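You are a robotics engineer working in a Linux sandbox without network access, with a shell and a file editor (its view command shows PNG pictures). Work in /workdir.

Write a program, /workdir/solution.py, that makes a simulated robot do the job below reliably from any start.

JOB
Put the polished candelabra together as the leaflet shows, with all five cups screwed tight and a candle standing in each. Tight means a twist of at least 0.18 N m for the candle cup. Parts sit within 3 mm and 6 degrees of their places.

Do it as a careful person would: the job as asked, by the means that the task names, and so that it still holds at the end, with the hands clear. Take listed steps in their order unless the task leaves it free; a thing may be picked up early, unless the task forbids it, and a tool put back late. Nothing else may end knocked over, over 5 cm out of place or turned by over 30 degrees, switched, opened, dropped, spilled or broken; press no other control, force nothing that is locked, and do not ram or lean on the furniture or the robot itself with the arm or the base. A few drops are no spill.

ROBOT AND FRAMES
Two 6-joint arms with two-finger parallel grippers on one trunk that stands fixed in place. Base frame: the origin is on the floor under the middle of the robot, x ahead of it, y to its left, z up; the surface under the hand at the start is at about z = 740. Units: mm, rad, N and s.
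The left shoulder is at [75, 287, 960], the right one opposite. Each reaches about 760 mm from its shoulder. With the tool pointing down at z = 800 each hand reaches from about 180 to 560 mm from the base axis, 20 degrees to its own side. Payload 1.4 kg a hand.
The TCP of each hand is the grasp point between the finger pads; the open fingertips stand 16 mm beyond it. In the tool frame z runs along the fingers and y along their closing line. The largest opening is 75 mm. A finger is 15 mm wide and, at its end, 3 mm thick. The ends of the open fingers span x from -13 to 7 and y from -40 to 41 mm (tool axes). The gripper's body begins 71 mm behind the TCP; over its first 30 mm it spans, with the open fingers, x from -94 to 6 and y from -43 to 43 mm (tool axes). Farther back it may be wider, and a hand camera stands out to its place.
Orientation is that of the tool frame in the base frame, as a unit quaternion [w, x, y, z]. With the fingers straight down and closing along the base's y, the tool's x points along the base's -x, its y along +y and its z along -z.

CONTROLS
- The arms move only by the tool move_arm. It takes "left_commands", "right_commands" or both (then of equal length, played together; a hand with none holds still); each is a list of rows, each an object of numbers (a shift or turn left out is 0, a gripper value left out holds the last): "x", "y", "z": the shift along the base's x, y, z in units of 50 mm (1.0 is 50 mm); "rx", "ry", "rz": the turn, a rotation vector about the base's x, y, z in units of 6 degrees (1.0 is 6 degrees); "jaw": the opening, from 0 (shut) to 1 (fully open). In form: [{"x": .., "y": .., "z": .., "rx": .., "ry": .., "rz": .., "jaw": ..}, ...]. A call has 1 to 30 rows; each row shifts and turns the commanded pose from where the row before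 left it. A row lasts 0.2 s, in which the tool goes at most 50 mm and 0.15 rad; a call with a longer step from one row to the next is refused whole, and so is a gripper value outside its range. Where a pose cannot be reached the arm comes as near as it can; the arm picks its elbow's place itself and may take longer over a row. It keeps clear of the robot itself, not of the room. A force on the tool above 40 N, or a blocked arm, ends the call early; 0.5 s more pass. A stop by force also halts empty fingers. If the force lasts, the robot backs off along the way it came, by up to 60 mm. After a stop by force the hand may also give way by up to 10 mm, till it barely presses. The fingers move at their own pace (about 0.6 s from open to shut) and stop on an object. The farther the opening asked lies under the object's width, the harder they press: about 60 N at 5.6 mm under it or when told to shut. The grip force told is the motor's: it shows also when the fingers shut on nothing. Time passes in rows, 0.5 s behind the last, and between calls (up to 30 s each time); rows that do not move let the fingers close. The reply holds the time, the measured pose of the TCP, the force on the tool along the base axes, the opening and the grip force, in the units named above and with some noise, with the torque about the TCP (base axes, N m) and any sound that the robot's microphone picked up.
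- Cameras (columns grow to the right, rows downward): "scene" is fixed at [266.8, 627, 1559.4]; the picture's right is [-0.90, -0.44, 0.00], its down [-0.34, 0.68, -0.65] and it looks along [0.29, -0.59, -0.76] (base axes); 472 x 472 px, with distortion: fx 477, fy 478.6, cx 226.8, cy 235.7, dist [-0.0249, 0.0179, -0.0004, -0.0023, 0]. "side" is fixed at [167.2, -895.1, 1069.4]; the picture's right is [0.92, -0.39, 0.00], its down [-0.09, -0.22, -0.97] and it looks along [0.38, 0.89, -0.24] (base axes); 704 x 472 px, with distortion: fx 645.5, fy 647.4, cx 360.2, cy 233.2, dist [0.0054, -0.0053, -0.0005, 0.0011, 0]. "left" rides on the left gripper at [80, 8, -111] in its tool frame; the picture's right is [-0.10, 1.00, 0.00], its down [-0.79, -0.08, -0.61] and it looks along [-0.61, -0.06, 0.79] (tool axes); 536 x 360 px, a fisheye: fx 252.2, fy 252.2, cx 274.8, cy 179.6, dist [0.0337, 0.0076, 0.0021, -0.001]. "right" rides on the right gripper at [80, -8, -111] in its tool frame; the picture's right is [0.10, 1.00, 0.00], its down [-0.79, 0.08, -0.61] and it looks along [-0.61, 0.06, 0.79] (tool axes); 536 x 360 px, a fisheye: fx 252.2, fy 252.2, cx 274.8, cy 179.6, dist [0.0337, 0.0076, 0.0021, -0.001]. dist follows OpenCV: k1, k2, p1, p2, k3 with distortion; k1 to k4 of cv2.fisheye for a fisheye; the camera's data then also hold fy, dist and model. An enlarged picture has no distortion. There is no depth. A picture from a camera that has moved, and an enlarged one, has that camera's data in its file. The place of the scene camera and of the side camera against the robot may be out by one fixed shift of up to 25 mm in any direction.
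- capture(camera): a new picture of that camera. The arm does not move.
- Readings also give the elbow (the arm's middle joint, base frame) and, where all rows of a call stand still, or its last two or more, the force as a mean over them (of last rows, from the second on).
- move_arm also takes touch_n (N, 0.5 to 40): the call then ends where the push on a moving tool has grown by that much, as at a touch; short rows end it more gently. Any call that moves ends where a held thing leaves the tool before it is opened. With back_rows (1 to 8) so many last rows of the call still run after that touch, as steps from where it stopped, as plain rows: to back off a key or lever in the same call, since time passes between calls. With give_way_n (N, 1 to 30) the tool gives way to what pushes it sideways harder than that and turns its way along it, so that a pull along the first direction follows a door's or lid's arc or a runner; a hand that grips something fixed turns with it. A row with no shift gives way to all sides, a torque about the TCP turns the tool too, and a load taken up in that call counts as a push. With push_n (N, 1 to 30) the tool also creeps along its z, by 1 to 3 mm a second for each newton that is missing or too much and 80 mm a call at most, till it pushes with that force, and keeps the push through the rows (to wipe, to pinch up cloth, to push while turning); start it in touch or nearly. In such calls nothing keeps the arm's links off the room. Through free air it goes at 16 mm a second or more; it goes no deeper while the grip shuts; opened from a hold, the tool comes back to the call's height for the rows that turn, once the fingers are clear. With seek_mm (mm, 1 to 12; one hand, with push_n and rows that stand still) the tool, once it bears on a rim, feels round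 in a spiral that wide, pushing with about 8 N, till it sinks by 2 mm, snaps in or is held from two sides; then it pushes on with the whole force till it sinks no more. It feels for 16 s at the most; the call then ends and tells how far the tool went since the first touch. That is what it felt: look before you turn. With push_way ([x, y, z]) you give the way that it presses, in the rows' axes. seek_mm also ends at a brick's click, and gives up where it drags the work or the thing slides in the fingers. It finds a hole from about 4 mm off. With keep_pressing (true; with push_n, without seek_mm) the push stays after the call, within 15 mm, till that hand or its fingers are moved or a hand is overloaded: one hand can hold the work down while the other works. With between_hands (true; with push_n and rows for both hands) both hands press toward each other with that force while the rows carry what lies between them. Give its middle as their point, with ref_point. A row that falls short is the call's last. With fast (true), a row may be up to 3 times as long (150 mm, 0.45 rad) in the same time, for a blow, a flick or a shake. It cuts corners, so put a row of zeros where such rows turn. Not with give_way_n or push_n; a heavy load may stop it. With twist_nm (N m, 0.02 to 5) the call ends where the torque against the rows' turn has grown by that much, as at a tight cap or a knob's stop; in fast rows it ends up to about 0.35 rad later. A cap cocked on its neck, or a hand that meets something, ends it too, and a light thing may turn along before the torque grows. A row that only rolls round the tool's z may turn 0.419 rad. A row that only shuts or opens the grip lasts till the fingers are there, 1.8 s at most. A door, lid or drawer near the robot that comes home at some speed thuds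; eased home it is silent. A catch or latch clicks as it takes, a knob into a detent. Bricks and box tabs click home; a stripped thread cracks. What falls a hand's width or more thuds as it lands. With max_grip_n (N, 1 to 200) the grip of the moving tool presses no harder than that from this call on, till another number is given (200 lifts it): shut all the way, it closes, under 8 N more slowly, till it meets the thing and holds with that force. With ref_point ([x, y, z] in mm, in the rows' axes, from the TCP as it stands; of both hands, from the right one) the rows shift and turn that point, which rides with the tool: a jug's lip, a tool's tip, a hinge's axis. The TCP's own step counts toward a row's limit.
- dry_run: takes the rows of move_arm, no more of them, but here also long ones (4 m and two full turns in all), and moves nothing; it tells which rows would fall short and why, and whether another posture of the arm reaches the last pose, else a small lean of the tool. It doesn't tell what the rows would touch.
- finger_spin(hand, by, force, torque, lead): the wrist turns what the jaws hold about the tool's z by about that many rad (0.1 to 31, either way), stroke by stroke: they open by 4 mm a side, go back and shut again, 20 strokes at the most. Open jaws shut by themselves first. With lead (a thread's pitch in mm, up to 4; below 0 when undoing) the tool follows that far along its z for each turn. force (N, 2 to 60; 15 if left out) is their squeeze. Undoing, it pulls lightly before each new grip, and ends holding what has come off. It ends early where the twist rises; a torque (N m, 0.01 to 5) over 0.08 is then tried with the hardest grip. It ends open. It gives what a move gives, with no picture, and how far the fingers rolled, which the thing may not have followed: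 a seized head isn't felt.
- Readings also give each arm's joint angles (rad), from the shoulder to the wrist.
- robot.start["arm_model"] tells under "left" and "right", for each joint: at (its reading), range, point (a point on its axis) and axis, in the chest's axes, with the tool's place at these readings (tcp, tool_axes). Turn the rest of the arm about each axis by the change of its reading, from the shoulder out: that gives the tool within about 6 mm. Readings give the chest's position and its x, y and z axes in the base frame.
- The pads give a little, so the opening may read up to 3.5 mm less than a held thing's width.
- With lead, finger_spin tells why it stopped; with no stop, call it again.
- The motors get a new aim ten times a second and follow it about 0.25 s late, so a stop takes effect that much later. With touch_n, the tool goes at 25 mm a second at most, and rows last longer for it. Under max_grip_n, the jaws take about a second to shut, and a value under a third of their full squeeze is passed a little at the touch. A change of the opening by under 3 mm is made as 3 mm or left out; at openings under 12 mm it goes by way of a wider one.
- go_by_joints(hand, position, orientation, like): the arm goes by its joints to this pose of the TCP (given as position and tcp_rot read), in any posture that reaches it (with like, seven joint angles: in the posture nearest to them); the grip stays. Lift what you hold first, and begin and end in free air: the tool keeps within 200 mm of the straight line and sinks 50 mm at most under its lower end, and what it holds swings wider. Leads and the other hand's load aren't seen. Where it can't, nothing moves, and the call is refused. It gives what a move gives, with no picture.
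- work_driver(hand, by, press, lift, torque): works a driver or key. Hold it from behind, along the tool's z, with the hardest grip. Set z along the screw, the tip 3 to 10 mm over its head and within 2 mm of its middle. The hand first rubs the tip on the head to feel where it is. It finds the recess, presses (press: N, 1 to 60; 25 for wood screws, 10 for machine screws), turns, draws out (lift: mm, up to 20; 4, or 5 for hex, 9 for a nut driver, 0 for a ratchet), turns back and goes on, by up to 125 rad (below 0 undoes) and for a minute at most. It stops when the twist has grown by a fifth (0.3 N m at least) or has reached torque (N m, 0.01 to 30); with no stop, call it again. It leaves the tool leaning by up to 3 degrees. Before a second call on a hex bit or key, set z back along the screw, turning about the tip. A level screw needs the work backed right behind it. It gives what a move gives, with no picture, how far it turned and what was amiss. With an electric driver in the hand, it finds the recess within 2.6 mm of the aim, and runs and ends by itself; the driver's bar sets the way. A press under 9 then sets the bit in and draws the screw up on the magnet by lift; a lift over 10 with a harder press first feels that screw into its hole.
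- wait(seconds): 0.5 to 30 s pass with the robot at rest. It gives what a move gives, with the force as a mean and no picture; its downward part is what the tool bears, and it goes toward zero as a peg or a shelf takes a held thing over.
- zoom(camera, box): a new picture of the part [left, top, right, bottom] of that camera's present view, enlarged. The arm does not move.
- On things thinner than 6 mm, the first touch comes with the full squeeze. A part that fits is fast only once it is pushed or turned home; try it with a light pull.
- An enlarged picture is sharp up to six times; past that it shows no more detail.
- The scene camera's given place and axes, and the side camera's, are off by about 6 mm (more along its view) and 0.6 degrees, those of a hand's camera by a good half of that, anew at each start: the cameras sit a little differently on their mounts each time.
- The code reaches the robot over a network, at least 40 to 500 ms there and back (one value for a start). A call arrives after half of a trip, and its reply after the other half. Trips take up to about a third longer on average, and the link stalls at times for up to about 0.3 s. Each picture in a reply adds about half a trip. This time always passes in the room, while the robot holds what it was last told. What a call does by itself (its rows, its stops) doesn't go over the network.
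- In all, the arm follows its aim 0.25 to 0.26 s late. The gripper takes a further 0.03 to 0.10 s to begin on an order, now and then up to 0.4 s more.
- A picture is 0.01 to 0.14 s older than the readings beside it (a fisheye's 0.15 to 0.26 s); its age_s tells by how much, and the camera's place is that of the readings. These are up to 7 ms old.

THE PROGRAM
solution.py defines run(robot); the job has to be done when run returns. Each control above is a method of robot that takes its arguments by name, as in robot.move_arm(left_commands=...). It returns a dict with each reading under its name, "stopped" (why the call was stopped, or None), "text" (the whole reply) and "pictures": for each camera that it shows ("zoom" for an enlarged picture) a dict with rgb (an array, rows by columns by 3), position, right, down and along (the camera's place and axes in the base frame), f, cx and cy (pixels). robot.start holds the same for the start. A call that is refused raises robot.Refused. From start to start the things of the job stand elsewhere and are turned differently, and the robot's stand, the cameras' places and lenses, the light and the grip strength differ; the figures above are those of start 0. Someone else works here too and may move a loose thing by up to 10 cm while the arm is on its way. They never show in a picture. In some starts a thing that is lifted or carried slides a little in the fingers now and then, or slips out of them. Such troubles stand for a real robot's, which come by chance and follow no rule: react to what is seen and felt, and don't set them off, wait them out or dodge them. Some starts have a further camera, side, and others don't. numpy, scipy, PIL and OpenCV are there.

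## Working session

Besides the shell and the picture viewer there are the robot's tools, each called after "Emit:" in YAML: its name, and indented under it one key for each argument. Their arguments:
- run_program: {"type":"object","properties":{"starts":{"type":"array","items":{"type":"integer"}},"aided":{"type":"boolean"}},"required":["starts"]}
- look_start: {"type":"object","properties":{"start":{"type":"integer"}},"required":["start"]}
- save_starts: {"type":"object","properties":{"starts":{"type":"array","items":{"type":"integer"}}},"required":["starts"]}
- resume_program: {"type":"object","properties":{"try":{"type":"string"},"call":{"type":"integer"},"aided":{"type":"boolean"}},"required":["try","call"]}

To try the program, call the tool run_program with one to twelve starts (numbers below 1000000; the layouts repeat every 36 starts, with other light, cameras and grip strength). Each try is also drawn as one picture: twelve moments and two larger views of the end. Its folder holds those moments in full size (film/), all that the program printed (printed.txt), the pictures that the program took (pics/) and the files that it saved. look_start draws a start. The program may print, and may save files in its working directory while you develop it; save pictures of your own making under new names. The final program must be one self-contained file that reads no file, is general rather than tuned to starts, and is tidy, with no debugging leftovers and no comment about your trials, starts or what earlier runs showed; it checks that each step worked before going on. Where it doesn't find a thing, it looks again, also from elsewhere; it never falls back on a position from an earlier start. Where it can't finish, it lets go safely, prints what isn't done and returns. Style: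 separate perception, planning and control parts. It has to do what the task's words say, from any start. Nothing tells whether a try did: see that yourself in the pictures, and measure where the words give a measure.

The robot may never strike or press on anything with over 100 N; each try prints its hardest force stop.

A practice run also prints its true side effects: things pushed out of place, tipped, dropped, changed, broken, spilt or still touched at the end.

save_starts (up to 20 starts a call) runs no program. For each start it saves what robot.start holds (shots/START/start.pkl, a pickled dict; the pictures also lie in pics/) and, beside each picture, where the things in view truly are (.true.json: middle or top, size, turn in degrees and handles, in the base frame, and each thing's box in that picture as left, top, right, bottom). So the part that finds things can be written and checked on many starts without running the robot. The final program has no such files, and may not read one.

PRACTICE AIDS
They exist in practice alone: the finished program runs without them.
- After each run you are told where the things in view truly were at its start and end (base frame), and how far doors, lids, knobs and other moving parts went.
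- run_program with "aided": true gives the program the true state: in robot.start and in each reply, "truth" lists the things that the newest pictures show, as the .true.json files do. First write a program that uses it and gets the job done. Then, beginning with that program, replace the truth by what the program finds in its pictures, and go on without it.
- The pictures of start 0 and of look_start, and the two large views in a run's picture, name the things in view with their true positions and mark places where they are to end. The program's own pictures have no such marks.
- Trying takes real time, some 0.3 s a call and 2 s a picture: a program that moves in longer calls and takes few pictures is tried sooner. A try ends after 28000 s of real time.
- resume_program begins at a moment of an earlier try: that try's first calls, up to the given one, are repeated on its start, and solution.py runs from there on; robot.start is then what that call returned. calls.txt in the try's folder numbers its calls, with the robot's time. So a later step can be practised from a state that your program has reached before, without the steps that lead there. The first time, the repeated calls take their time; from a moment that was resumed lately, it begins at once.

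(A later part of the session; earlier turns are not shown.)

```bash
cd /workdir; cat dev/src/c_perception.py
```

```text
# ======================================================================================
# Perception: cameras, edges, and one joint estimate of where everything is
# ======================================================================================

class View:
    """One picture and its lens. Its pose is set from the estimate, not from the readings."""

    def __init__(self, picture):
        self.rgb = picture["rgb"]
        self.size = np.array(self.rgb.shape[1::-1])
        self.focal = np.array([picture["f"], picture.get("fy", picture["f"])], float)
        self.middle = np.array([picture["cx"], picture["cy"]], float)
        self.model, self.dist = picture.get("model"), picture.get("dist")
        axes = np.array([picture["right"], picture["down"], picture["along"]]).T
        self.pose = pose(Rotation.from_matrix(axes).as_matrix(), picture["position"])
        self.cache = {}

    def project(self, points):
        local = to_local(self.pose, np.atleast_2d(points))
        k = self.dist
        if self.model == "fisheye":
            r = np.hypot(local[:, 0], local[:, 1]) + 1e-9
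            a = np.arctan2(r, local[:, 2])
            xy = local[:, :2] * (a * np.polyval([k[3], k[2], k[1], k[0], 1], a * a) / r)[:, None]
        else:
            xy = local[:, :2] / np.maximum(local[:, 2:], 1.0)
            if self.model:
                x, y = xy.T
                r2 = x * x + y * y
                xy = (xy * np.polyval([k[4], k[1], k[0], 1], r2)[:, None]
                      + np.c_[2 * k[2] * x * y + k[3] * (r2 + 2 * x * x),
                              2 * k[3] * x * y + k[2] * (r2 + 2 * y * y)])
        return xy * self.focal + self.middle

    def shows(self, pixels, border=3):
        return ((pixels >= border) & (pixels < self.size - 1 - border)).all(1)

    def scale_at(self, point):
        """Pixels per mm."""
        return self.focal[0] / np.linalg.norm(point - self.pose[:3, 3])

    def motion(self, points):
        """Pixels per mm of shift along each base axis: points x 2 x 3."""
        here = self.project(points)
        return np.stack([(self.project(points + 0.05 * e) - here) / 0.05 for e in np.eye(3)], 2)

    def tones(self, blur, shrink=1):
        """The picture with its highlights compressed."""
        if (blur, shrink) not in self.cache:
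            image = np.sqrt(self.rgb.astype(np.float32) + 8)
            if shrink > 1:
                image = cv2.resize(image, None, fx=1 / shrink, fy=1 / shrink,
                                   interpolation=cv2.INTER_AREA)
            self.cache[blur, shrink] = cv2.GaussianBlur(image, (0, 0), blur)
        return self.cache[blur, shrink]

    def edges_along(self, pixels, normals, reach):
        """The clearest edges on each normal: their offsets in pixels, and strengths from 0 to 1."""
        blur = 1.0 if reach < 12 else 1.5
        step = blur / 2
        offsets = np.arange(-reach - 2 * step, reach + 2.1 * step, step)
        lines = []
        for aside in (-1.5, 0, 1.5):
            start = pixels + aside * blur * normals[:, ::-1] * [-1, 1]
            at = (start[:, None] + offsets[:, None] * normals[:, None]).astype(np.float32)
            lines.append(cv2.remap(self.tones(blur), at[..., 0], at[..., 1], cv2.INTER_CUBIC,
                                   borderMode=cv2.BORDER_REPLICATE))
        mean = sum(lines) / 3
        slope = np.linalg.norm(mean[:, 2:] - mean[:, :-2], axis=2)
        askew = np.linalg.norm(lines[2] - lines[0], axis=2)[:, 2:-2] / 3
        before, here, after = slope[:, :-2], slope[:, 1:-1], slope[:, 2:]
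        peak = (here > before) & (here >= after)
        where = offsets[2:-2] + np.where(peak, step / 2 * (before - after)
                                         / np.minimum(before - 2 * here + after, -1e-9), 0)
        strength = saturate(here - 1.5 * askew) * peak
        best = np.argsort(-strength, axis=1)[:, :max(3, int(reach / 4))]
        return np.take_along_axis(where, best, 1), np.take_along_axis(strength, best, 1)

    def edge_maps(self, shrink):
        """For eight directions, how much each pixel stands out as an edge of that direction."""
        if shrink not in self.cache:
            image = self.tones(0.8, shrink)
            gx, gy = cv2.Sobel(image, -1, 1, 0) / 8, cv2.Sobel(image, -1, 0, 1) / 8
            sizes = [np.linalg.norm(gx * c + gy * s, axis=2).astype(np.float32)
                     for c, s, _ in map(flat, np.arange(8) * np.pi / 8)]
            maps = [saturate(sizes[k] - 1.5 * sizes[k - 4]) for k in range(8)]
            self.cache[shrink] = np.array([m - 0.7 * cv2.GaussianBlur(m, (0, 0), 5) for m in maps])
        return self.cache[shrink]

    def best_shifts(self, pixels, normals, reach, shrink):
        """The few shifts in the picture that lay an outline best on its edges."""
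        r = int(np.ceil(reach / shrink))
        maps = np.pad(self.edge_maps(shrink), ((0, 0), (r + 1, r + 1), (r + 1, r + 1)))
        cells = np.round((pixels + 0.5) / shrink + 0.5).astype(int)
        ways = np.round(np.arctan2(normals[:, 1], normals[:, 0]) * 8 / np.pi).astype(int) % 8
        score = np.zeros((2 * r + 1, 2 * r + 1), np.float32)
        for (x, y), way in zip(cells, ways):
            score += maps[way, y:y + 2 * r + 1, x:x + 2 * r + 1]
        peaks = np.argwhere((score >= cv2.dilate(score, np.ones((5, 5))))
                            & (score >= score.max() - 0.25 * abs(score.max())))
        peaks = peaks[np.argsort(-score[tuple(peaks.T)])[:3]]
        return (peaks[:, ::-1] - r) * shrink


class Search:
    """Scores the places of a grid on the table as places of a thing in one picture."""

    STEP = 3.0

    def __init__(self, view, screens, low, high):
        self.view = view
        xs, ys = (np.arange(a, b, self.STEP) for a, b in zip(low, high))
        self.grid = np.stack(np.meshgrid(xs, ys, [TABLE], indexing="ij"), -1)[:, :, 0]
        self.shrink = int(np.clip(view.scale_at(self.grid.mean((0, 1))) * self.STEP / 2, 1, 5))
        self.open = self.uncovered(screens)
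        self.edges = self.open * [cv2.dilate(edges, np.ones((3, 3)))
                                  for edges in view.edge_maps(self.shrink)]
        red, green, blue = np.log(view.tones(0.8, self.shrink)).transpose(2, 0, 1) * 2
        warm, reddish = (tint - self.table_tint(tint) for tint in (red - blue, red - green))
        self.wax = np.clip((reddish - 0.7) / 0.4, 0, 1) * self.open
        self.alien = (2 * np.clip(np.maximum(warm / 0.4, reddish / 0.2) - 0.4, 0, 1) - 1) * self.open

    def uncovered(self, screens):
        """1 where no known thing shows in the picture, else 0."""
        view = self.view
        image = np.ones(view.tones(0.8, self.shrink).shape[:2], np.float32)
        for shape, T in screens:
            for solid in shape.solids:
                points = to_world(T, solid.cloud)
                if to_local(view.pose, points)[:, 2].min() > 1:
                    pixels = np.clip(view.project(points) / self.shrink, -4000, 4000).astype(np.int32)
                    if isinstance(solid, Block):
                        cv2.fillConvexPoly(image, cv2.convexHull(pixels), 0)
                    else:
                        size = int(3 * view.scale_at(points[0]) / self.shrink) + 1
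                        for pixel in pixels.tolist():
                            cv2.circle(image, pixel, size, 0, -1)
        return image

    def table_tint(self, tint):
        """The table is the least warm of what covers much of the grid."""
        values = self.read(np.where(self.open > 0, tint, np.nan), self.grid[::3, ::3], np.nan)
        return np.nanpercentile(values, 25) if np.isfinite(values).any() else 0.0

    def read(self, image, points, outside=0.0, ways=None):
        pixels = self.view.project(points.reshape(-1, 3))
        shown = self.view.shows(pixels, 3 + self.shrink)
        x, y = (pixels * shown[:, None] / self.shrink + 0.5 / self.shrink).astype(int).T.reshape(
            2, *points.shape[:-1])
        return np.where(shown.reshape(x.shape), image[y, x] if ways is None else image[ways, y, x],
                        outside)

    def evidence(self, kind, T):
        """For each place: the outline lies on edges, and the body stands out from the table."""
        shape, places = SHAPES[kind], self.grid.reshape(-1, 3)
        body = to_world(T, some(shape.cloud, 41))
        colour = 2 * self.wax if kind == "candle" else self.alien
        likely = np.flatnonzero(self.read(colour, body[::5] + places[:, None]).mean(1) > -0.2 + 0.5 * (kind != "cross"))
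        patches = np.unique(places[likely, :2] // 60, axis=0, return_inverse=True)[1].ravel()
        score = np.zeros(len(places), np.float32)
        for patch in np.unique(patches):
            members = likely[patches == patch]
            at, middle = places[members, None], places[members].mean(0)
            eye = to_local(shifted(T, middle), self.view.pose[:3, 3])
            points, tangents = shape.outline(eye, shape.radius / 10)
            shown = some(np.flatnonzero(~shape.hides(points, eye)), 80)
            points, tangents = points[shown], tangents[shown]
            aside = 4 * unit(np.cross(tangents, points - eye))
            ring = np.vstack([points + aside, points - aside])
            ring = ring[~shape.hides(ring + 200 * unit(ring - eye), eye)]
            along = np.einsum("nij,nj->ni", self.view.motion(to_world(T, points) + middle),
                              tangents @ T[:3, :3].T)
            ways = np.round(np.arctan2(along[:, 0], -along[:, 1]) * 8 / np.pi).astype(int) % 8
            score[members] = (0.5 * self.read(self.edges, to_world(T, points) + at, ways=ways).mean(1)
                              + 0.3 * self.read(colour, body + at).mean(1)
                              - 0.3 * self.read(colour, to_world(T, ring) + at).mean(1))
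        return score.reshape(self.grid.shape[:2])

    def peaks(self, maps, poses, count):
        """The best few poses, no two at the same place; each map belongs to one of the poses."""
        best, which = np.max(maps, axis=0), np.argmax(maps, axis=0)
        tops = np.argwhere((best >= cv2.dilate(best, np.ones((9, 9)))) & (best > 0.3))
        tops = tops[np.argsort(-best[tuple(tops.T)])[:count]]
        return [(best[i, j], shifted(poses[which[i, j]], self.grid[i, j])) for i, j in tops]

    def standing(self, kind, level=0.0, count=3):
        yaws = np.arange(0, 90, 5) * DEG if kind == "cross" else [0.0]
        poses = [pose(turn(yaw * UP), level * UP) for yaw in yaws]
        return self.peaks([self.evidence(kind, T) for T in poses], poses, count)

    def tray(self, count=2):
        """The tray is a board that stands out from the table, with a row of candles."""
        board = self.read(self.alien, self.grid + TRAY_TOP * UP).astype(np.float32)
        candles = cv2.dilate(self.evidence("candle", pose(at=TRAY_TOP * UP)), np.ones((3, 3)))
        rim = np.array([(x, y) for x in np.linspace(-1, 1, 7) for y in np.linspace(-1, 1, 5)
                        if max(abs(x), abs(y)) == 1])
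        probes = ([(board, 0.3 / len(rim), at) for at in rim * (np.array(TRAY_HALF) - 9)]
                  + [(board, -0.3 / len(rim), at) for at in rim * (np.array(TRAY_HALF) + 9)]
                  + [(candles, 0.1, (column, TRAY_ROWS["candle"][0])) for column in TRAY_COLUMNS])
        poses = [pose(turn(yaw * UP)) for yaw in np.arange(0, 360, 2) * DEG]
        maps = [sum(weight * cv2.warpAffine(image, np.c_[np.eye(2), (T[:2, :2] @ at)[::-1] / -self.STEP],
                                            image.shape[::-1]) for image, weight, at in probes)
                for T in poses]
        return self.peaks(maps, poses, count)


def some(items, count):
    """At most so many of the items, evenly spread."""
    return items[np.linspace(0, len(items) - 1, min(len(items), count)).astype(int)]


def saturate(slope):
    squared = np.maximum(slope, 0) ** 2
    return squared / (squared + 0.04)


class Belief:
    """The covariance of the errors of all frames (an extended Kalman filter)."""

    def __init__(self):
        self.cov = np.zeros((0, 0))
        self.frames = []

    def add(self, frame, sigma):
        index = np.arange(len(sigma)) + len(self.cov)
        self.cov = block_diag(self.cov, np.diag(np.square(sigma)))
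        self.frames.append(frame)
        return index

    def fade(self, index, keep, sigma):
        """Keep a share of these errors and add new ones of size sigma."""
        self.cov[index] *= keep
        self.cov[:, index] *= keep
        self.cov[index, index] += np.square(sigma)

    def replace(self, index, J):
        """These errors become J @ (all errors)."""
        rows = J @ self.cov
        block = rows @ J.T
        self.cov[index], self.cov[:, index] = rows, rows.T
        self.cov[np.ix_(index, index)] = block

    def measure(self, J, miss, sigma):
        """Learn that J @ (all errors) is miss, give or take sigma."""
        gain = self.cov @ J / (J @ self.cov @ J + sigma ** 2)
        self.cov -= np.outer(gain, J @ self.cov)
        self.correct(gain * miss)

    def correct(self, errors):
        for frame in self.frames:
            frame.nudge(errors[frame.index])


def sigmas(across, along, tilt, yaw=0.0):
    return np.array([across, across, along, tilt, tilt, yaw])


class Frame:
    """An uncertain pose, given in its parent's frame (None: the room)."""

    def __init__(self, belief, parent, local, sigma):
        self.belief, self.parent, self.local = belief, parent, local
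        self.index = belief.add(self, sigma)

    def world(self):
        return self.parent.world() @ self.local if self.parent else self.local

    def at(self):
        return self.world()[:3, 3]

    def axis(self):
        return self.world()[:3, 2]

    def jacobian(self, point):
        """How all errors shift and turn this frame, as a twist about a point."""
        if self.parent:
            J, axes = self.parent.jacobian(point), self.parent.world()[:3, :3]
        else:
            J, axes = np.zeros((6, len(self.belief.cov))), np.eye(3)
        J[:, self.index] += lever(point - self.at()) @ block_diag(axes, axes)
        return J

    def nudge(self, errors):
        self.local = twisted(self.local, errors)

    def attach(self, parent, local, sigma):
        self.parent, self.local = parent, local
        self.belief.fade(self.index, 0.0, sigma)

    def hand_over(self, parent):
        """Stay in place, as sure as before, but from now on ride with another frame."""
        T, J = self.world(), self.jacobian(self.at())
        if parent:
            axes = parent.world()[:3, :3].T
            J = block_diag(axes, axes) @ (J - parent.jacobian(self.at()))
            T = inverse(parent.world()) @ T
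        self.belief.replace(self.index, J)
        self.parent, self.local = parent, T

    def loosen(self, sigma):
        self.belief.fade(self.index, 1.0, sigma)

    def set_offset(self, k, value, sigma):
        """Something has pushed the frame to this coordinate along its parent's axis k."""
< truncated lines 305-363 >
...     e[11:14] * self.sag_arms(joints), 0, 0]
        T = self.chain.links(bent)[0] @ inverse(self.chain.links(joints)[0]) @ read
        T = shifted(turned_about(T, self.chain.root, np.r_[e[9:11], 0]), e[6:9])
        return twisted(T, e[-6:])

    def read_for(self, true, joints):
        """The reading, and the joints, at which the hand truly has this pose."""
        read = twisted(true, twist_between(self.world(), self.read))
        for _ in range(3):
            joints = self.chain.solve(read, joints)[0]
            read = twisted(read, twist_between(self.true_of(read, joints), true))
        return read, joints

    def world(self):
        if self.true is None:
            self.true = self.true_of(self.read, self.joints)
        return self.true

    def at(self):
        return self.world()[:3, 3]

    def jacobian(self, point):
        by_joints = self.chain.jacobian(self.joints + self.errors[:6])[1]
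        by_footing = lever(self.at() - self.chain.root)[:, :5]
        own = np.c_[by_joints, by_footing, by_joints[:, 1:4] * self.sag_arms(self.joints),
                    by_joints[:, 0] * self.flank, np.eye(6)]
        J = np.zeros((6, len(self.belief.cov)))
        J[:, self.index] = lever(point - self.at()) @ own
        return J

    def nudge(self, errors):
        self.errors += errors
        self.true = None


class Fit:
    """Lays the outlines of some things on the edges of one picture.

    The unknowns y are independent and of unit variance; spread @ y gives each thing's twist
    against the camera.
    """

    def __init__(self, belief, camera, view, things, screens):
        self.view, self.things, self.screens = view, things, screens
        view.pose = camera.world()
        self.poses = [thing.world() for thing in things]
        self.random = np.random.default_rng(0)
        relative = np.vstack([t.jacobian(t.at()) - camera.jacobian(t.at()) for t in things])
        cov = relative @ belief.cov @ relative.T + block_diag(*map(self.shape_error, things))
        size = np.tile([1, 1, 1, 50, 50, 50], len(things))
        values, vectors = np.linalg.eigh(cov * size * size[:, None])
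        vectors, values = vectors[:, values > 1e-4], values[values > 1e-4]
        self.spread = vectors * np.sqrt(values) / size[:, None]
        self.gain = belief.cov @ relative.T @ (vectors / np.sqrt(values) * size[:, None])
        self.y, self.cov = np.zeros(len(values)), np.eye(len(values))
        self.scores, self.counts = np.zeros(len(things)), np.zeros(len(things))
        self.score = 0.0

    def shape_error(self, thing):
        """What slightly wrong sizes and blurred edges may do to a thing's apparent pose."""
        line = thing.centre() - self.view.pose[:3, 3]
        pixel = 1 / self.view.scale_at(thing.centre())
        depth = (0.03 + 0.15 * pixel) / thing.shape.radius
        return block_diag(np.eye(3) * (0.03 + 0.1 * pixel) ** 2 + np.outer(line, line) * depth ** 2,
                          np.eye(3) * (1.5 * depth) ** 2)

    def moved(self, y):
        return [twisted(T, t) for T, t in zip(self.poses, (self.spread @ y).reshape(-1, 6))]

    def outlines(self, y):
        """Visible outline points: pixels, normals, pixels per unknown, and the thing of each."""
        view, eye = self.view, self.view.pose[:3, 3]
        placed = [(thing.shape, T) for thing, T in zip(self.things, self.moved(y))]
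        points, tangents, owners = [], [], []
        for k, (shape, T) in enumerate(placed):
            step = max(0.6, 4 / view.scale_at(to_world(T, shape.centre)))
            p, t = shape.outline(to_local(T, eye), step)
            points.append(to_world(T, p))
            tangents.append(t @ T[:3, :3].T)
            owners.append(np.full(len(p), k))
        points, tangents, owners = np.vstack(points), np.vstack(tangents), np.concatenate(owners)
        seen = np.flatnonzero(view.shows(view.project(points)))
        for shape, T in placed + self.screens:
            if len(seen):
                seen = seen[~shape.hides(to_local(T, points[seen]), to_local(T, eye))]
        seen = seen[::len(seen) // 1200 + 1]
        points, tangents, owners = points[seen], tangents[seen], owners[seen]
        motion = view.motion(points)
        normals = unit(np.einsum("nij,nj->ni", motion, tangents))[:, ::-1] * [1, -1]
        arms = points - np.array([T[:3, 3] for _, T in placed])[owners]
        motion = np.concatenate([motion, np.cross(arms[:, None], motion)], 2)
        motion = motion @ self.spread.reshape(len(placed), 6, -1)[owners]
        return view.project(points), normals, motion, owners

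    def first_guesses(self):
        """Where the whole outline may lie; searched in the picture if that is very unsure."""
        pixels, normals, motion, _ = self.outlines(self.y)
        if len(pixels) < 15:
            return []
        whole = motion.mean(0)
        reach = 3 * np.linalg.norm(whole, 2)
        if reach < 12:
            return [(self.y, self.cov)]
        size = np.linalg.det(np.cov(pixels.T)) ** 0.25
        shrink = int(np.clip(round(min(reach / 12, size / 14)), 1, 5))
        gain = whole.T @ np.linalg.inv(whole @ whole.T + np.eye(2) * (1.5 * shrink) ** 2)
        return [(gain @ shift, self.cov - gain @ whole)
                for shift in self.view.best_shifts(pixels, normals, min(reach, 250), shrink)]

    def refine(self, y, doubt):
        """One round: find the edges near the outline, then the unknowns that most agree with."""
        pixels, normals, motion, owners = self.outlines(y)
        if len(pixels) < 15:
            return None
        J = np.einsum("ni,nij->nj", normals, motion)
        reach = np.clip(2.5 * np.percentile(np.sqrt(((J @ doubt) * J).sum(1)), 85), 4, 30)
        offsets, strengths = self.view.edges_along(pixels, normals, reach)
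        fine = max(0.7, reach / 14)
        coarse = max(fine, reach / 5)
        weight = min(0.2, 50 / len(J))

        def agreement(steps, width):
            return strengths * np.exp(-0.5 * ((offsets - (steps @ J.T)[..., None]) / width) ** 2)

        draws = self.random.normal(size=(500, len(y))) * self.random.uniform(0.3, 1.2, (500, 1))
        draws = draws @ np.linalg.cholesky(doubt + 1e-10 * np.eye(len(y))).T
        grid = np.arange(-reach - 4 * coarse, reach + 4 * coarse, coarse / 2)
        table = (strengths[:, None]
                 * np.exp(-0.5 * ((grid[:, None] - offsets[:, None]) / coarse) ** 2)).max(2)
        cells = np.clip(np.round((draws @ J.T - grid[0]) / (coarse / 2)), 0, len(grid) - 1)
        rank = np.argsort(-table[np.arange(len(J)), cells.astype(int)].sum(1))
        steps = np.vstack([np.zeros(len(y)), draws[rank[:9]]])
        for width in np.r_[np.geomspace(coarse, fine, 6), fine, fine]:
            shares = agreement(steps, width)
            shares *= weight / width ** 2 / (shares.sum(2, keepdims=True) + 0.15)
            info = J.T @ (shares.sum(2)[..., None] * J) + np.eye(len(y))
            steps = np.linalg.solve(info, ((shares * offsets).sum(2) @ J - y)[..., None])[..., 0]
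        hits = agreement(steps, 1.3 * fine).max(2)
        k = np.argmax(3 * weight * hits.sum(1) - 0.5 * ((y + steps) ** 2).sum(1))
        return y + steps[k], np.linalg.inv(info[k]), hits[k], owners

    def solve(self, guesses=None):
        for y, doubt in self.first_guesses() if guesses is None else guesses:
            for widen in (25, 9, 4):
                result = self.refine(y, doubt)
                if result is None:
                    break
                y, cov, hits, owners = result
                doubt = np.linalg.inv(np.linalg.inv(cov) / widen + np.eye(len(y)))
            if result is not None and hits.mean() > self.score:
                self.y, self.cov, self.score = y, cov, hits.mean()
                self.counts = np.bincount(owners, minlength=len(self.things))
                self.scores = (np.bincount(owners, hits, len(self.things))
                               / np.maximum(self.counts, 1))
        return self

    def solve_near(self, within):
        """Solve, searching only about so many mm round the present estimate."""
        size = np.tile([1, 1, 1, 50, 50, 50], len(self.things))[:, None]
        moved = np.abs(self.spread * size).max(0)
        return self.solve([(self.y, np.diag(np.minimum(1, within / moved) ** 2))])

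    def shows(self, thing):
        """Whether enough of this thing's outline is in view and lies on edges."""
        k = self.things.index(thing)
        return self.counts[k] >= 12 and self.scores[k] > 0.42

    def largest_shift(self):
        return np.abs((self.spread @ self.y).reshape(-1, 6) * [1, 1, 1, 100, 100, 100]).max()

    def commit(self, belief):
        belief.correct(self.gain @ self.y)
        belief.cov -= self.gain @ (np.eye(len(self.y)) - self.cov) @ self.gain.T
        belief.cov = (belief.cov + belief.cov.T) / 2


class Camera(Frame):
    def __init__(self, belief, name, picture, tool=None):
        self.name, self.lens = name, View(picture)
        if tool:
            local, sigma = inverse(tool.read) @ self.lens.pose, [3.5] * 3 + [0.007] * 3
        else:
            local, sigma = self.lens.pose, [14] * 3 + [0.012] * 3
        super().__init__(belief, tool, local, sigma)

    def box_around(self, points, margin):
        """The square of this camera's picture that holds the points, or None if it misses them."""
        self.lens.pose = self.world()
        pixels = self.lens.project(points)
        pixels = pixels[self.lens.shows(pixels)]
        if len(pixels) < 0.3 * len(points):
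            return None
        middle = (pixels.min(0) + pixels.max(0)) / 2
        half = np.ptp(pixels, axis=0).max() / 2 + margin * self.lens.scale_at(points.mean(0))
        half = np.clip(half, 42, self.lens.size.min() / 2 - 1)
        middle = np.clip(middle, half, self.lens.size - half)
        return [int(v) for v in np.r_[middle - half, middle + half]]


class Scene:
    """What is known of the room, and the means to look at it."""

    GOOD, SURE = 0.38, 0.5

    def __init__(self, link, belief, hands):
        self.link, self.belief, self.hands = link, belief, hands
        self.cameras = {name: Camera(belief, name, picture,
                                     hands[name].frame if name in hands else None)
                        for name, picture in link.start["pictures"].items()}
        self.fixed = [camera for name, camera in self.cameras.items() if name not in hands]
        self.things = []

    def add(self, kind, parent, local, sigma):
        self.things.append(Thing(self.belief, kind, parent, local, sigma))
        return self.things[-1]

    def remove(self, thing):
        family = self.family(thing)
        self.things = [t for t in self.things if t not in family]

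    def family(self, root):
        """A thing and all that rests on it."""
        return [root] + [t for child in self.things if child.parent is root
                         for t in self.family(child)]

    def screens(self, camera, but):
        """All that may stand between a camera and what it looks at."""
        screens = [(t.shape, t.world()) for t in self.things if t not in but]
        for name, hand in self.hands.items():
            if hand.fingers not in but:
                screens += hand.shapes(with_camera=name != camera.name)
        return screens

    def picture(self, camera, points=None, margin=5.0):
        """A new picture: enlarged round the points if there are any. None if they are not in view."""
        if points is None:
            return View(self.link.call("capture", camera=camera.name)["pictures"][camera.name])
        region = camera.box_around(points, margin)
        if region is None:
            return None
        return View(self.link.call("zoom", camera=camera.name, box=region)["pictures"]["zoom"])

    def fit(self, camera, view, things):
        return Fit(self.belief, camera, view, things, self.screens(camera, things))

    def accept(self, camera, fit):
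        """Take a fit into the estimate. After a big change it is done again from there."""
        if fit.largest_shift() > 4:
            self.belief.correct(fit.gain @ fit.y)
            fit = self.fit(camera, fit.view, fit.things).solve_near(1.5)
        fit.commit(self.belief)
        return fit

    def observe(self, camera, view, things, slack=None):
        """Fit things to a picture and learn from it. Gives the fit, or None if they aren't there.

        slack tells for some frames how far they may have slipped unseen. That they did is
        believed only if it makes the picture fit clearly better.
        """
        if view is None:
            return None
        fit, cov = self.fit(camera, view, things).solve(), self.belief.cov
        if slack:
            self.belief.cov = cov.copy()
            for frame, sigma in slack.items():
                frame.loosen(sigma)
            slipped = self.fit(camera, view, things).solve()
            if slipped.score > max(fit.score + 0.04, self.SURE):
                fit = slipped
            else:
                self.belief.cov = cov
        return self.accept(camera, fit) if fit.score > self.GOOD else None

    def doubt(self, a, b, point):
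        """Covariance of the twist of one frame against another, about a point."""
        J = a.jacobian(point) - b.jacobian(point)
        return J @ self.belief.cov @ J.T

    def look(self, camera, things, points=None, slack=None):
        """Zoom in on things, or on some points of them, and fit them."""
        if points is None:
            points = np.vstack([thing.cloud() for thing in things])
        margin = 3 + 5 * bool(slack) + 2.5 * max(np.sqrt(np.linalg.eigvalsh(
            self.doubt(thing, camera, points.mean(0))[:3, :3])[-1]) for thing in things[:3])
        return self.observe(camera, self.picture(camera, points, margin), things, slack)

    def search(self, camera, view, but, low, high):
        view.pose = camera.world()
        return Search(view, self.screens(camera, but), low, high)

    def identify(self, camera, thing, candidates):
        """Look closely at each pose proposed for a thing; take the best, if it is there at all."""
        before = thing.parent, thing.local
        sigma = sigmas(40, 0.02, 0.0002, 0.2 * (thing.kind in ("cross", "tray")))
        best = (self.SURE, None, None)
        for worth, T in candidates:
            thing.attach(None, T, sigma)
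            view = self.picture(camera, thing.cloud(), 12) if worth > 0.7 * candidates[0][0] else None
            if view is not None:
                score = self.fit(camera, view, self.family(thing)).solve_near(2.5).score
                best = max(best, (score, T, view), key=lambda entry: entry[0])
        if best[1] is None:
            thing.attach(*before, sigma)
            return False
        thing.attach(None, best[1], sigma)
        self.accept(camera, self.fit(camera, best[2], self.family(thing)).solve_near(2.5))
        return True
```

```bash
cd /workdir; sed -n 300,366p dev/src/c_perception.py
```

```text
    def loosen(self, sigma):
        self.belief.fade(self.index, 1.0, sigma)

    def set_offset(self, k, value, sigma):
        """Something has pushed the frame to this coordinate along its parent's axis k."""
        self.local[k, 3] = value
        self.belief.fade(self.index[k:k + 1], 0.0, sigma)


class Thing(Frame):
    def __init__(self, belief, kind, parent, local, sigma, shape=None):
        super().__init__(belief, parent, local, sigma)
        self.kind, self.shape = kind, shape or SHAPES[kind]

    def cloud(self):
        return to_world(self.world(), self.shape.cloud)

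    def centre(self):
        return to_world(self.world(), self.shape.centre)


class ToolFrame:
    """Where a hand truly is: its reading, plus what the motors do not see.

    The errors are six joint offsets, five of the arm's footing, three of sag, the first joint's
    play, and a last small twist for the rest, which fades as the hand travels.
    """

    SIGMA = np.array([0.012, 0.012, 0.012, 0.05, 0.035, 0.04, 10, 7, 5, 0.012, 0.012,
                      0.008, 0.008, 0.01, 0.001])
    REST = np.array([0.55, 0.55, 0.4, 0.002, 0.002, 0.002])
    PLAY = 0.002

    def __init__(self, belief, chain, read, joints):
        self.belief, self.chain, self.parent = belief, chain, None
        self.errors = np.zeros(len(self.SIGMA) + 6)
        self.index = belief.add(self, np.r_[self.SIGMA, self.REST])
        self.read, self.joints, self.true = read, joints, None
        self.flank = 0.0

    def update(self, read, joints):
        step = twist_between(self.read, read)
        way = np.linalg.norm(step[:3]) + 150 * np.linalg.norm(step[3:])
        keep = np.exp(-(way + 25 * (way > 0.5)) / 200)
        self.errors[-6:] *= keep
        self.belief.fade(self.index[-6:], keep, self.REST * np.sqrt(1 - keep ** 2))
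        self.flank = self.flank_at(joints)
        self.read, self.joints, self.true = read, joints, None

    def flank_at(self, joints):
        """Where in its play, from -1 to 1, the first joint lies after a move to these joints."""
        return np.clip(self.flank - (joints[0] - self.joints[0]) / self.PLAY, -1, 1)

    def sag_arms(self, joints):
        T, points, axes = self.chain.links(joints)
        outward = np.cross(axes[1], UP)
        return np.array([(points[4] - points[1]) @ outward / 300,
                         (points[4] - points[2]) @ outward / 300,
                         (T[:3, 3] - points[3]) @ outward / 100])

    def true_of(self, read, joints):
        e = self.errors
        bent = joints + e[:6] + np.r_[(self.PLAY + e[14]) * self.flank_at(joints),
                                      e[11:14] * self.sag_arms(joints), 0, 0]
        T = self.chain.links(bent)[0] @ inverse(self.chain.links(joints)[0]) @ read
        T = shifted(turned_about(T, self.chain.root, np.r_[e[9:11], 0]), e[6:9])
        return twisted(T, e[-6:])
```

```bash
cd /workdir; cat dev/src/d_planning.py dev/src/e_control.py
```

```text
# ======================================================================================
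# Planning: reach, clearance, grasps and paths
# ======================================================================================

MOVING_JOINTS = [0, 1, 3, 4, 5, 6]
STAND_FRONT, STAND_TOP = 152.0, 857.0
FINGERTIP = 16.0


class Chain:
    """The kinematics of one arm."""

    def __init__(self, start, side):
        model, chest = start["arm_model"][side], np.array(start["chest position"])
        self.zero = np.array(model["at"])[MOVING_JOINTS]
        self.limits = np.array(model["range"])[MOVING_JOINTS]
        self.points = np.array(model["point"])[MOVING_JOINTS] + chest
        self.axes = unit(np.array(model["axis"])[MOVING_JOINTS])
        self.skews = np.array([skew(axis) for axis in self.axes])
        axes = Rotation.from_matrix(np.array(model["tool_axes"]).T).as_matrix()
        self.tool = pose(axes, np.array(model["tcp"]) + chest)
        self.root = self.points[0]

    def links(self, joints):
        """The tool's pose, and a point and the direction of each joint's axis."""
        angles = (joints - self.zero)[:, None, None]
        turns = np.eye(3) + np.sin(angles) * self.skews + (1 - np.cos(angles)) * (self.skews @ self.skews)
        R, t = np.eye(3), np.zeros(3)
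        points, axes = np.empty((6, 3)), np.empty((6, 3))
        for k in range(6):
            points[k], axes[k] = R @ self.points[k] + t, R @ self.axes[k]
            R = R @ turns[k]
            t = points[k] - R @ self.points[k]
        return pose(R, t) @ self.tool, points, axes

    def jacobian(self, joints):
        T, points, axes = self.links(joints)
        return T, np.vstack([np.cross(axes, T[:3, 3] - points).T, axes.T])

    def solve(self, goal, joints):
        """The joints for a pose, found from those given, and by how much they miss it."""
        size = np.array([1, 1, 1, 200, 200, 200])
        for _ in range(16):
            T, J = self.jacobian(joints)
            miss, J = twist_between(T, goal) * size, J * size[:, None]
            if np.linalg.norm(miss) < 0.02:
                break
            step = np.linalg.solve(J.T @ J + 9 * np.eye(6), J.T @ miss)
            joints = joints + step * min(1, 0.6 / np.abs(step).max())
            joints[2] = max(joints[2], 0.25)
        joints = np.r_[joints[:5], wrap(joints[5])]
        return joints, np.linalg.norm(miss)

    def ease(self, joints):
        """How far, in rad, the arm is from a joint's end or from being stretched out."""
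        return min((joints - self.limits[:, 0]).min(), (self.limits[:, 1] - joints).min(),
                   (joints[2] - 0.4) / 2)

    def bearing(self, point):
        return heading(point - self.root)

    def blend(self, A, B, share):
        """A pose part way from A to B; the tool turns the way round that the wrist can."""
        a, b = (self.bearing(T[:3, 3]) + wrap(tool_yaw(T) - self.bearing(T[:3, 3])) for T in (A, B))
        lean = turn_vector(turn((a - b) * UP) @ B[:3, :3] @ A[:3, :3].T)
        return pose(turn(share * (b - a) * UP) @ turn(share * lean) @ A[:3, :3],
                    A[:3, 3] + share * (B[:3, 3] - A[:3, 3]))

    def between(self, A, B, step):
        """Poses after A, up to and with B."""
        yaws = [wrap(tool_yaw(T) - self.bearing(T[:3, 3])) for T in (A, B)]
        twist = twist_between(A, B)
        angle = max(abs(yaws[1] - yaws[0]), np.linalg.norm(twist[3:]))
        count = int(max(np.linalg.norm(twist[:3]), 120 * angle) / step) + 1
        return [self.blend(A, B, (k + 1) / count) for k in range(count)]


def reach(hand, poses):
    """The least ease of an arm over some true poses; negative if one is out of reach."""
    frame, least = hand.frame, np.inf
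    joints, read, true = frame.joints, frame.read, frame.world()
    for T in poses:
        for _ in range(2):
            read = twisted(T, twist_between(true, read))
            joints, miss = frame.chain.solve(read, joints)
            if miss > 1:
                return -1.0
            true = frame.true_of(read, joints)
        least = min(least, frame.chain.ease(joints))
        if least < 0:
            break
    return least


class Obstacles:
    """The surfaces of some things, the table and the robot's stand, to keep clear of."""

    def __init__(self, things):
        self.points = np.vstack([thing.cloud() for thing in things] + [np.zeros((1, 3))])
        self.tree = cKDTree(self.points)

    @staticmethod
    def room(points):
        stand = np.maximum(points[:, 0] - STAND_FRONT, points[:, 2] - STAND_TOP)
        return min(points[:, 2].min() - TABLE, stand.min())

    def to_points(self, points):
        return min(self.room(points), self.tree.query(points, distance_upper_bound=40)[0].min())

    def to_hand(self, T, width, tips=True):
        """Distance from a gripper. Without tips, the fingers' ends may come down to the table."""
        blocks = [(block, 0) for block in PALM_BLOCKS + CAMERA_BLOCKS]
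        blocks += [(block, side * width / 2) for side in (1, -1) for block in FINGER_BLOCKS[side]]
        corners = np.vstack([block.cloud + [0, y, 0] for block, y in blocks])
        least = self.room(to_world(T, corners if tips else corners[corners[:, 2] < 0]))
        local = to_local(T, self.points)
        local = local[(np.abs(local - [5, 0, -110]) < [135, 90, 155]).all(1)]
        if len(local):
            least = min(least, min(block.distance(local - [0, y, 0]).min() for block, y in blocks))
        return least


def route(hand, goal, obstacles, margin=14.0):
    """Poses that take a hand, and what it holds, to a goal: the shortest clear way of a few."""
    chain, start, width = hand.frame.chain, hand.pose(), hand.value("width")
    load = hand.held and to_local(start, hand.held.cloud()[::3])

    def room(T):
        gap = obstacles.to_hand(T, width)
        return min(gap, obstacles.to_points(to_world(T, load))) if hand.held else gap

    ends = [(T[:3, 3], room(T) - 1.5) for T in (start, goal)]
    low = min(start[2, 3], goal[2, 3])
    ways = [[start, goal]]
    for shares in ((0, 1), (0, 0.6), (0.4, 1), (0.3, 0.7)):
        for height in low + np.arange(0, 241, 20):
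            for aside in (0, -60, -120, 60):
                vias = [chain.blend(start, goal, share) for share in shares]
                ways.append([start] + [
                    shifted(T, max(0, height - T[2, 3]) * UP
                            + (0 < share < 1) * aside * flat(chain.bearing(T[:3, 3])))
                    for T, share in zip(vias, shares)] + [goal])
    ways.sort(key=lambda way: np.linalg.norm(np.diff([T[:3, 3] for T in way], axis=0), axis=1).sum())
    for least in (margin, margin / 3):
        for way in ways:
            legs = [leg for leg in zip(way, way[1:]) if not np.allclose(*leg)]
            poses = [T for A, B in legs for T in chain.between(A, B, 15)]
            if (all(room(T) > min([least] + [gap + 0.15 * np.linalg.norm(T[:3, 3] - end)
                                             for end, gap in ends]) for T in poses[1::2] + poses[::2])
                    and reach(hand, way[1:-1]) > 0.02 and reach(hand, poses[::3]) > 0.01):
                return [T for A, B in legs for T in chain.between(A, B, 30)]
    return None


class Grip:
    """How one kind of thing is taken.

    tip: where on its axis the fingers end; pitches: the tool's leans that suit it, the best
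    first; width, force: of the hold; lift: how far up it is free of what it stands in;
    hover: how far up the fingers are clear of it.
    """

    def __init__(self, tip, pitches, width, force, lift, hover):
        self.tip, self.pitches = tip, np.array(pitches) * DEG
        self.width, self.force, self.lift, self.hover = width, force, lift, hover
        self.opening = min(FULL_OPEN, max(width + 16, 36))

    def tool(self, origin, yaw, pitch):
        R = tool_axes(yaw, pitch)
        return pose(R, origin + self.tip * UP - FINGERTIP * R[:, 2])


# Collar and baluster need a negative pitch, so that the rod passes in front of the palm.
GRIPS = {
    "foot": Grip(98, (25, 35, 45, 55), 7.5, 60, 8, 65),
    "collar": Grip(3, (-13,), 35.5, 25, 15, 35),
    "baluster": Grip(6, (-12,), 40, 30, 15, 50),
    "cross": Grip(27, (15, 25, 35, 45), 29, 50, 15, 35),
    "sleeve": Grip(8, (0, 15, 30), 22.5, 20, 15, 42),
    "pan": Grip(0, (20, 30, 40), 48, 15, 16, 30),
    "cup": Grip(16, (15, 25), 27, 25, 15, 35),
    "candle": Grip(52, (25, 35, 45), 21, 14, 22, 50),
}
WRIST_YAWS = np.arange(-105, 106, 10) * DEG
QUARTERS = np.arange(4) * np.pi / 2


class Seat:
    """Where a thing belongs on its bearer. It meets its pin or hole entry mm above that, and
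    goes down without turning to rest mm above it. Its x axis is to have the heading yaw, if any.
    """

    def __init__(self, kind, bearer, place, entry, rest=0.0, yaw=None):
        self.kind, self.bearer, self.place = kind, bearer, np.array(place, float)
        self.entry, self.rest, self.yaw = entry, rest, yaw
        self.thing = None

    def point(self, height=0.0):
        return to_world(self.bearer.world(), self.place + height * UP)

    def offset(self, thing):
        return to_local(self.bearer.world(), thing.at()) - self.place

    def tool_yaws(self):
        return None if self.yaw is None else self.yaw + np.pi / 4 + QUARTERS


def best_yaw(hand, grip, origin, pitch, rise, obstacles, yaws=None):
    """How well at best a hand goes up and down over a place, and with which yaw."""
    bearing = hand.frame.chain.bearing(origin)
    options = []
    for yaw in bearing + WRIST_YAWS if yaws is None else yaws:
        poses = [grip.tool(origin + height * UP, yaw, pitch) for height in (0, rise / 2, rise)]
        gap = min(obstacles.to_hand(T, grip.opening, tips=False) for T in poses)
        if gap > 1.5:
            options.append((min(gap, 14) / 14 - 0.15 * abs(wrap(yaw - bearing)), yaw, poses))
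    best = (-np.inf, None)
    for worth, yaw, poses in sorted(options, key=lambda option: -option[0]):
        if worth > best[0]:
            ease = reach(hand, poses[::-2])
            worth -= 4 * max(0, 0.2 - ease)
            if ease > 0.03 and worth > best[0]:
                best = (worth, yaw)
    return best


def plan_put(hand, seat, pitch, obstacles):
    """How well, and with which yaw, a hand lowers a thing onto a seat."""
    return best_yaw(hand, GRIPS[seat.kind], seat.point(), pitch, seat.entry + 18, obstacles,
                    seat.tool_yaws())


def plan_take(hands, thing, seat, obstacles):
    """The hand, pitch and yaw with which a thing is best taken for a seat, or None."""
    grip = GRIPS[thing.kind]
    yaws = heading(thing.world()[:3, 0]) + np.pi / 4 + QUARTERS if thing.kind == "cross" else None
    best, plan = -np.inf, None
    nearest = sorted(hands, key=lambda hand: np.linalg.norm(thing.at() - hand.frame.chain.root))
    for far, hand in enumerate(nearest):
        for rank, pitch in enumerate(grip.pitches):
            cost = 0.15 * rank + 0.3 * far
            if best > 0.9 - cost:
                break
            take, yaw = best_yaw(hand, grip, thing.at(), pitch, grip.hover, obstacles, yaws)
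            if take - cost > best:
                worth = min(take, plan_put(hand, seat, pitch, obstacles)[0]) - cost
                if worth > best:
                    best, plan = worth, (hand, pitch, yaw)
    return plan


def plan_strokes(hand, seat, obstacles):
    """The pitch, and the widest span of yaws, with which a hand can turn a cup on its seat."""
    grip, best = GRIPS["cup"], (0.0, 0.0, 0.0)
    yaws = hand.frame.chain.bearing(seat.point()) + np.arange(-120, 121, 6) * DEG
    for pitch in grip.pitches:
        first = None
        for yaw in yaws:
            T = grip.tool(seat.point(), yaw, pitch)
            if obstacles.to_hand(T, grip.opening) < 4 or reach(hand, [T]) < 0.08:
                first = None
            elif first is None:
                first = yaw
            elif yaw - first > best[2] - best[1]:
                best = (pitch, first, yaw)
        if best[2] - best[1] > np.pi:
            break
    return best


def work_spot(things, roots):
    """A free place on the table that both hands reach with their fingers down."""
    grid = np.mgrid[250:360:5.0, -120:160:5.0].reshape(2, -1).T
    berth = {"collar": 90, "baluster": 100, "sleeve": 130, "cross": 200, "cup": 150, "pan": 150,
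             "candle": 150}
    margins = [np.linalg.norm(grid - t.at()[:2], axis=1) - berth[t.kind]
               for t in things if t.kind in berth]
    margins += [412 - np.linalg.norm(grid - root[:2], axis=1) for root in roots]
    margins.append(2 * (grid[:, 0] - 255))
    return np.r_[grid[np.min(margins, axis=0).argmax()], TABLE]


def cross_yaw(spot, root):
    """The heading for the cross that keeps its pans off the robot's stand and within reach."""
    def margin(yaw):
        ends = spot + ARM_RADIUS * np.array([flat(yaw + quarter) for quarter in QUARTERS])
        return min(ends[:, 0].min() - STAND_FRONT - 35,
                   (500 - np.linalg.norm((ends - root)[:, :2], axis=1).max()) / 2)

    return max(np.arange(0, 90, 3) * DEG, key=margin)


# ======================================================================================
# Control: the link to the robot and the hands' moves
# ======================================================================================

STILL = np.zeros(6)


class Trouble(Exception):
    """A step did not work."""


class Link:
    """Passes calls to the robot and hands each new reading to the hands."""

    def __init__(self, robot):
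        self.robot, self.start, self.reading = robot, robot.start, robot.start
        self.hands = []

    def call(self, name, **arguments):
        try:
            reply = getattr(self.robot, name)(**arguments)
        except self.robot.Refused as refusal:
            raise Trouble(f"{name} was refused: {refusal}") from refusal
        if "left_position" in reply:
            self.reading = reply
            for hand in self.hands:
                hand.frame.update(*hand.readings())
        return reply


class Hand:
    """One arm and its gripper. All poses given to it are true poses, not readings."""

    def __init__(self, link, belief, side):
        self.link, self.side = link, side
        self.frame = ToolFrame(belief, Chain(link.start, side), *self.readings())
        self.fingers = Thing(belief, "fingers", self.frame, pose(),
                             [0.5, 0.15, 0.8, 0.004, 0.004, 0.002], OPEN_FINGERS)
        self.held, self.pitch = None, 0.0
        link.hands.append(self)

    def value(self, name):
        return self.link.reading[f"{self.side}_{name}"]

    def readings(self):
        w, x, y, z = self.value("tcp_rot")
        return (pose(Rotation.from_quat([x, y, z, w]).as_matrix(), self.value("position")),
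                np.array(self.value("joint angles"))[MOVING_JOINTS])

    def pose(self):
        return self.frame.world()

    def yaw(self):
        """The tool's yaw, counted the way round that the wrist has turned."""
        bearing = self.frame.chain.bearing(self.frame.at())
        return bearing + wrap(tool_yaw(self.pose()) - bearing)

    def shapes(self, with_camera=True):
        T, half = self.pose(), self.value("width") / 2
        shapes = [(FINGER_SHAPES[side], shifted(T, side * half * T[:3, 1])) for side in (1, -1)]
        return shapes + [(PALM_SHAPE, T)] + [(CAMERA_SHAPE, T)] * with_camera

    def play(self, rows, **options):
        return self.link.call("move_arm", **{f"{self.side}_commands": rows}, **options)["stopped"]

    def send(self, twists, jaw=None, **options):
        """Set the jaws, play one twist a row, and come to rest. Gives the reason of a stop."""
        rows = [dict(zip(("x", "y", "z", "rx", "ry", "rz"),
                         map(float, np.r_[t[:3] / 50, t[3:] / (6 * DEG)])))
                for t in [*twists, STILL, STILL]]
        rest = rows[-2:]
        if jaw is not None:
            rows.insert(0, {"jaw": float(np.clip(jaw / FULL_OPEN, 0, 1))})
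        for k in range(0, len(rows), 30):
            stop = self.play(rows[k:k + 30], **options)
            if stop:
                self.play(rest)
                return stop
        return None

    def move(self, *goals, step=35.0, jaw=None, **options):
        """Go through poses on straight lines, by at most step mm a row."""
        twists, here, joints = [], self.frame.read, self.frame.joints
        for goal in goals:
            read, joints = self.frame.read_for(goal, joints)
            twist = twist_between(here, read)
            count = int(max(np.linalg.norm(twist[:3]) / step, np.linalg.norm(twist[3:]) / 0.148)) + 1
            twists += [twist / count] * count
            here = read
        if len(twists) > 1:
            twists = [twists[0] * 0.35, twists[0] * 0.65, *twists[1:-1],
                      twists[-1] * 0.65, twists[-1] * 0.35]
        return self.send(twists, jaw, **options)

    def miss(self, goal):
        """How far the hand is from a pose, in mm; its height counts half."""
        miss = twist_between(self.pose(), goal)
        return max(np.linalg.norm(miss[:2]), abs(miss[2]) / 2, 40 * np.linalg.norm(miss[3:]))

    def settle(self, goal, within, tries=4):
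        """Correct what the joints' friction leaves."""
        for _ in range(tries):
            if self.miss(goal) > within:
                self.move(goal)

    def lower(self, goal, step, force):
        """Go down to a pose, or till something bears. Friction can pass for that, so try twice."""
        for _ in range(2):
            if not self.move(goal, step=step, touch_n=force) or self.frame.at()[2] < goal[2, 3] + 3:
                break

    def arc(self, point, axis, angle):
        """Poses that turn the tool about an axis through a point."""
        count = int(abs(angle) / 0.135) + 1
        return [turned_about(self.pose(), point, axis * angle * (k + 1) / count)
                for k in range(count)]

    def open(self, width=FULL_OPEN):
        self.send([], jaw=width)

    def shut(self, force):
        self.send([], jaw=0, max_grip_n=force)

    def holds(self, kind):
        return abs(self.value("width") - GRIPS[kind].width) < 4.5

    def carrying(self, point, axis, yaw):
        """The tool's pose, with this yaw, that has the held thing at a point and along an axis."""
        T = self.held.world()
        R = turn_onto(T[:3, 2], axis)
        R = turn(wrap(yaw - tool_yaw(pose(R) @ self.pose())) * axis) @ R
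        return pose(R @ T[:3, :3], point) @ inverse(T) @ self.pose()
```

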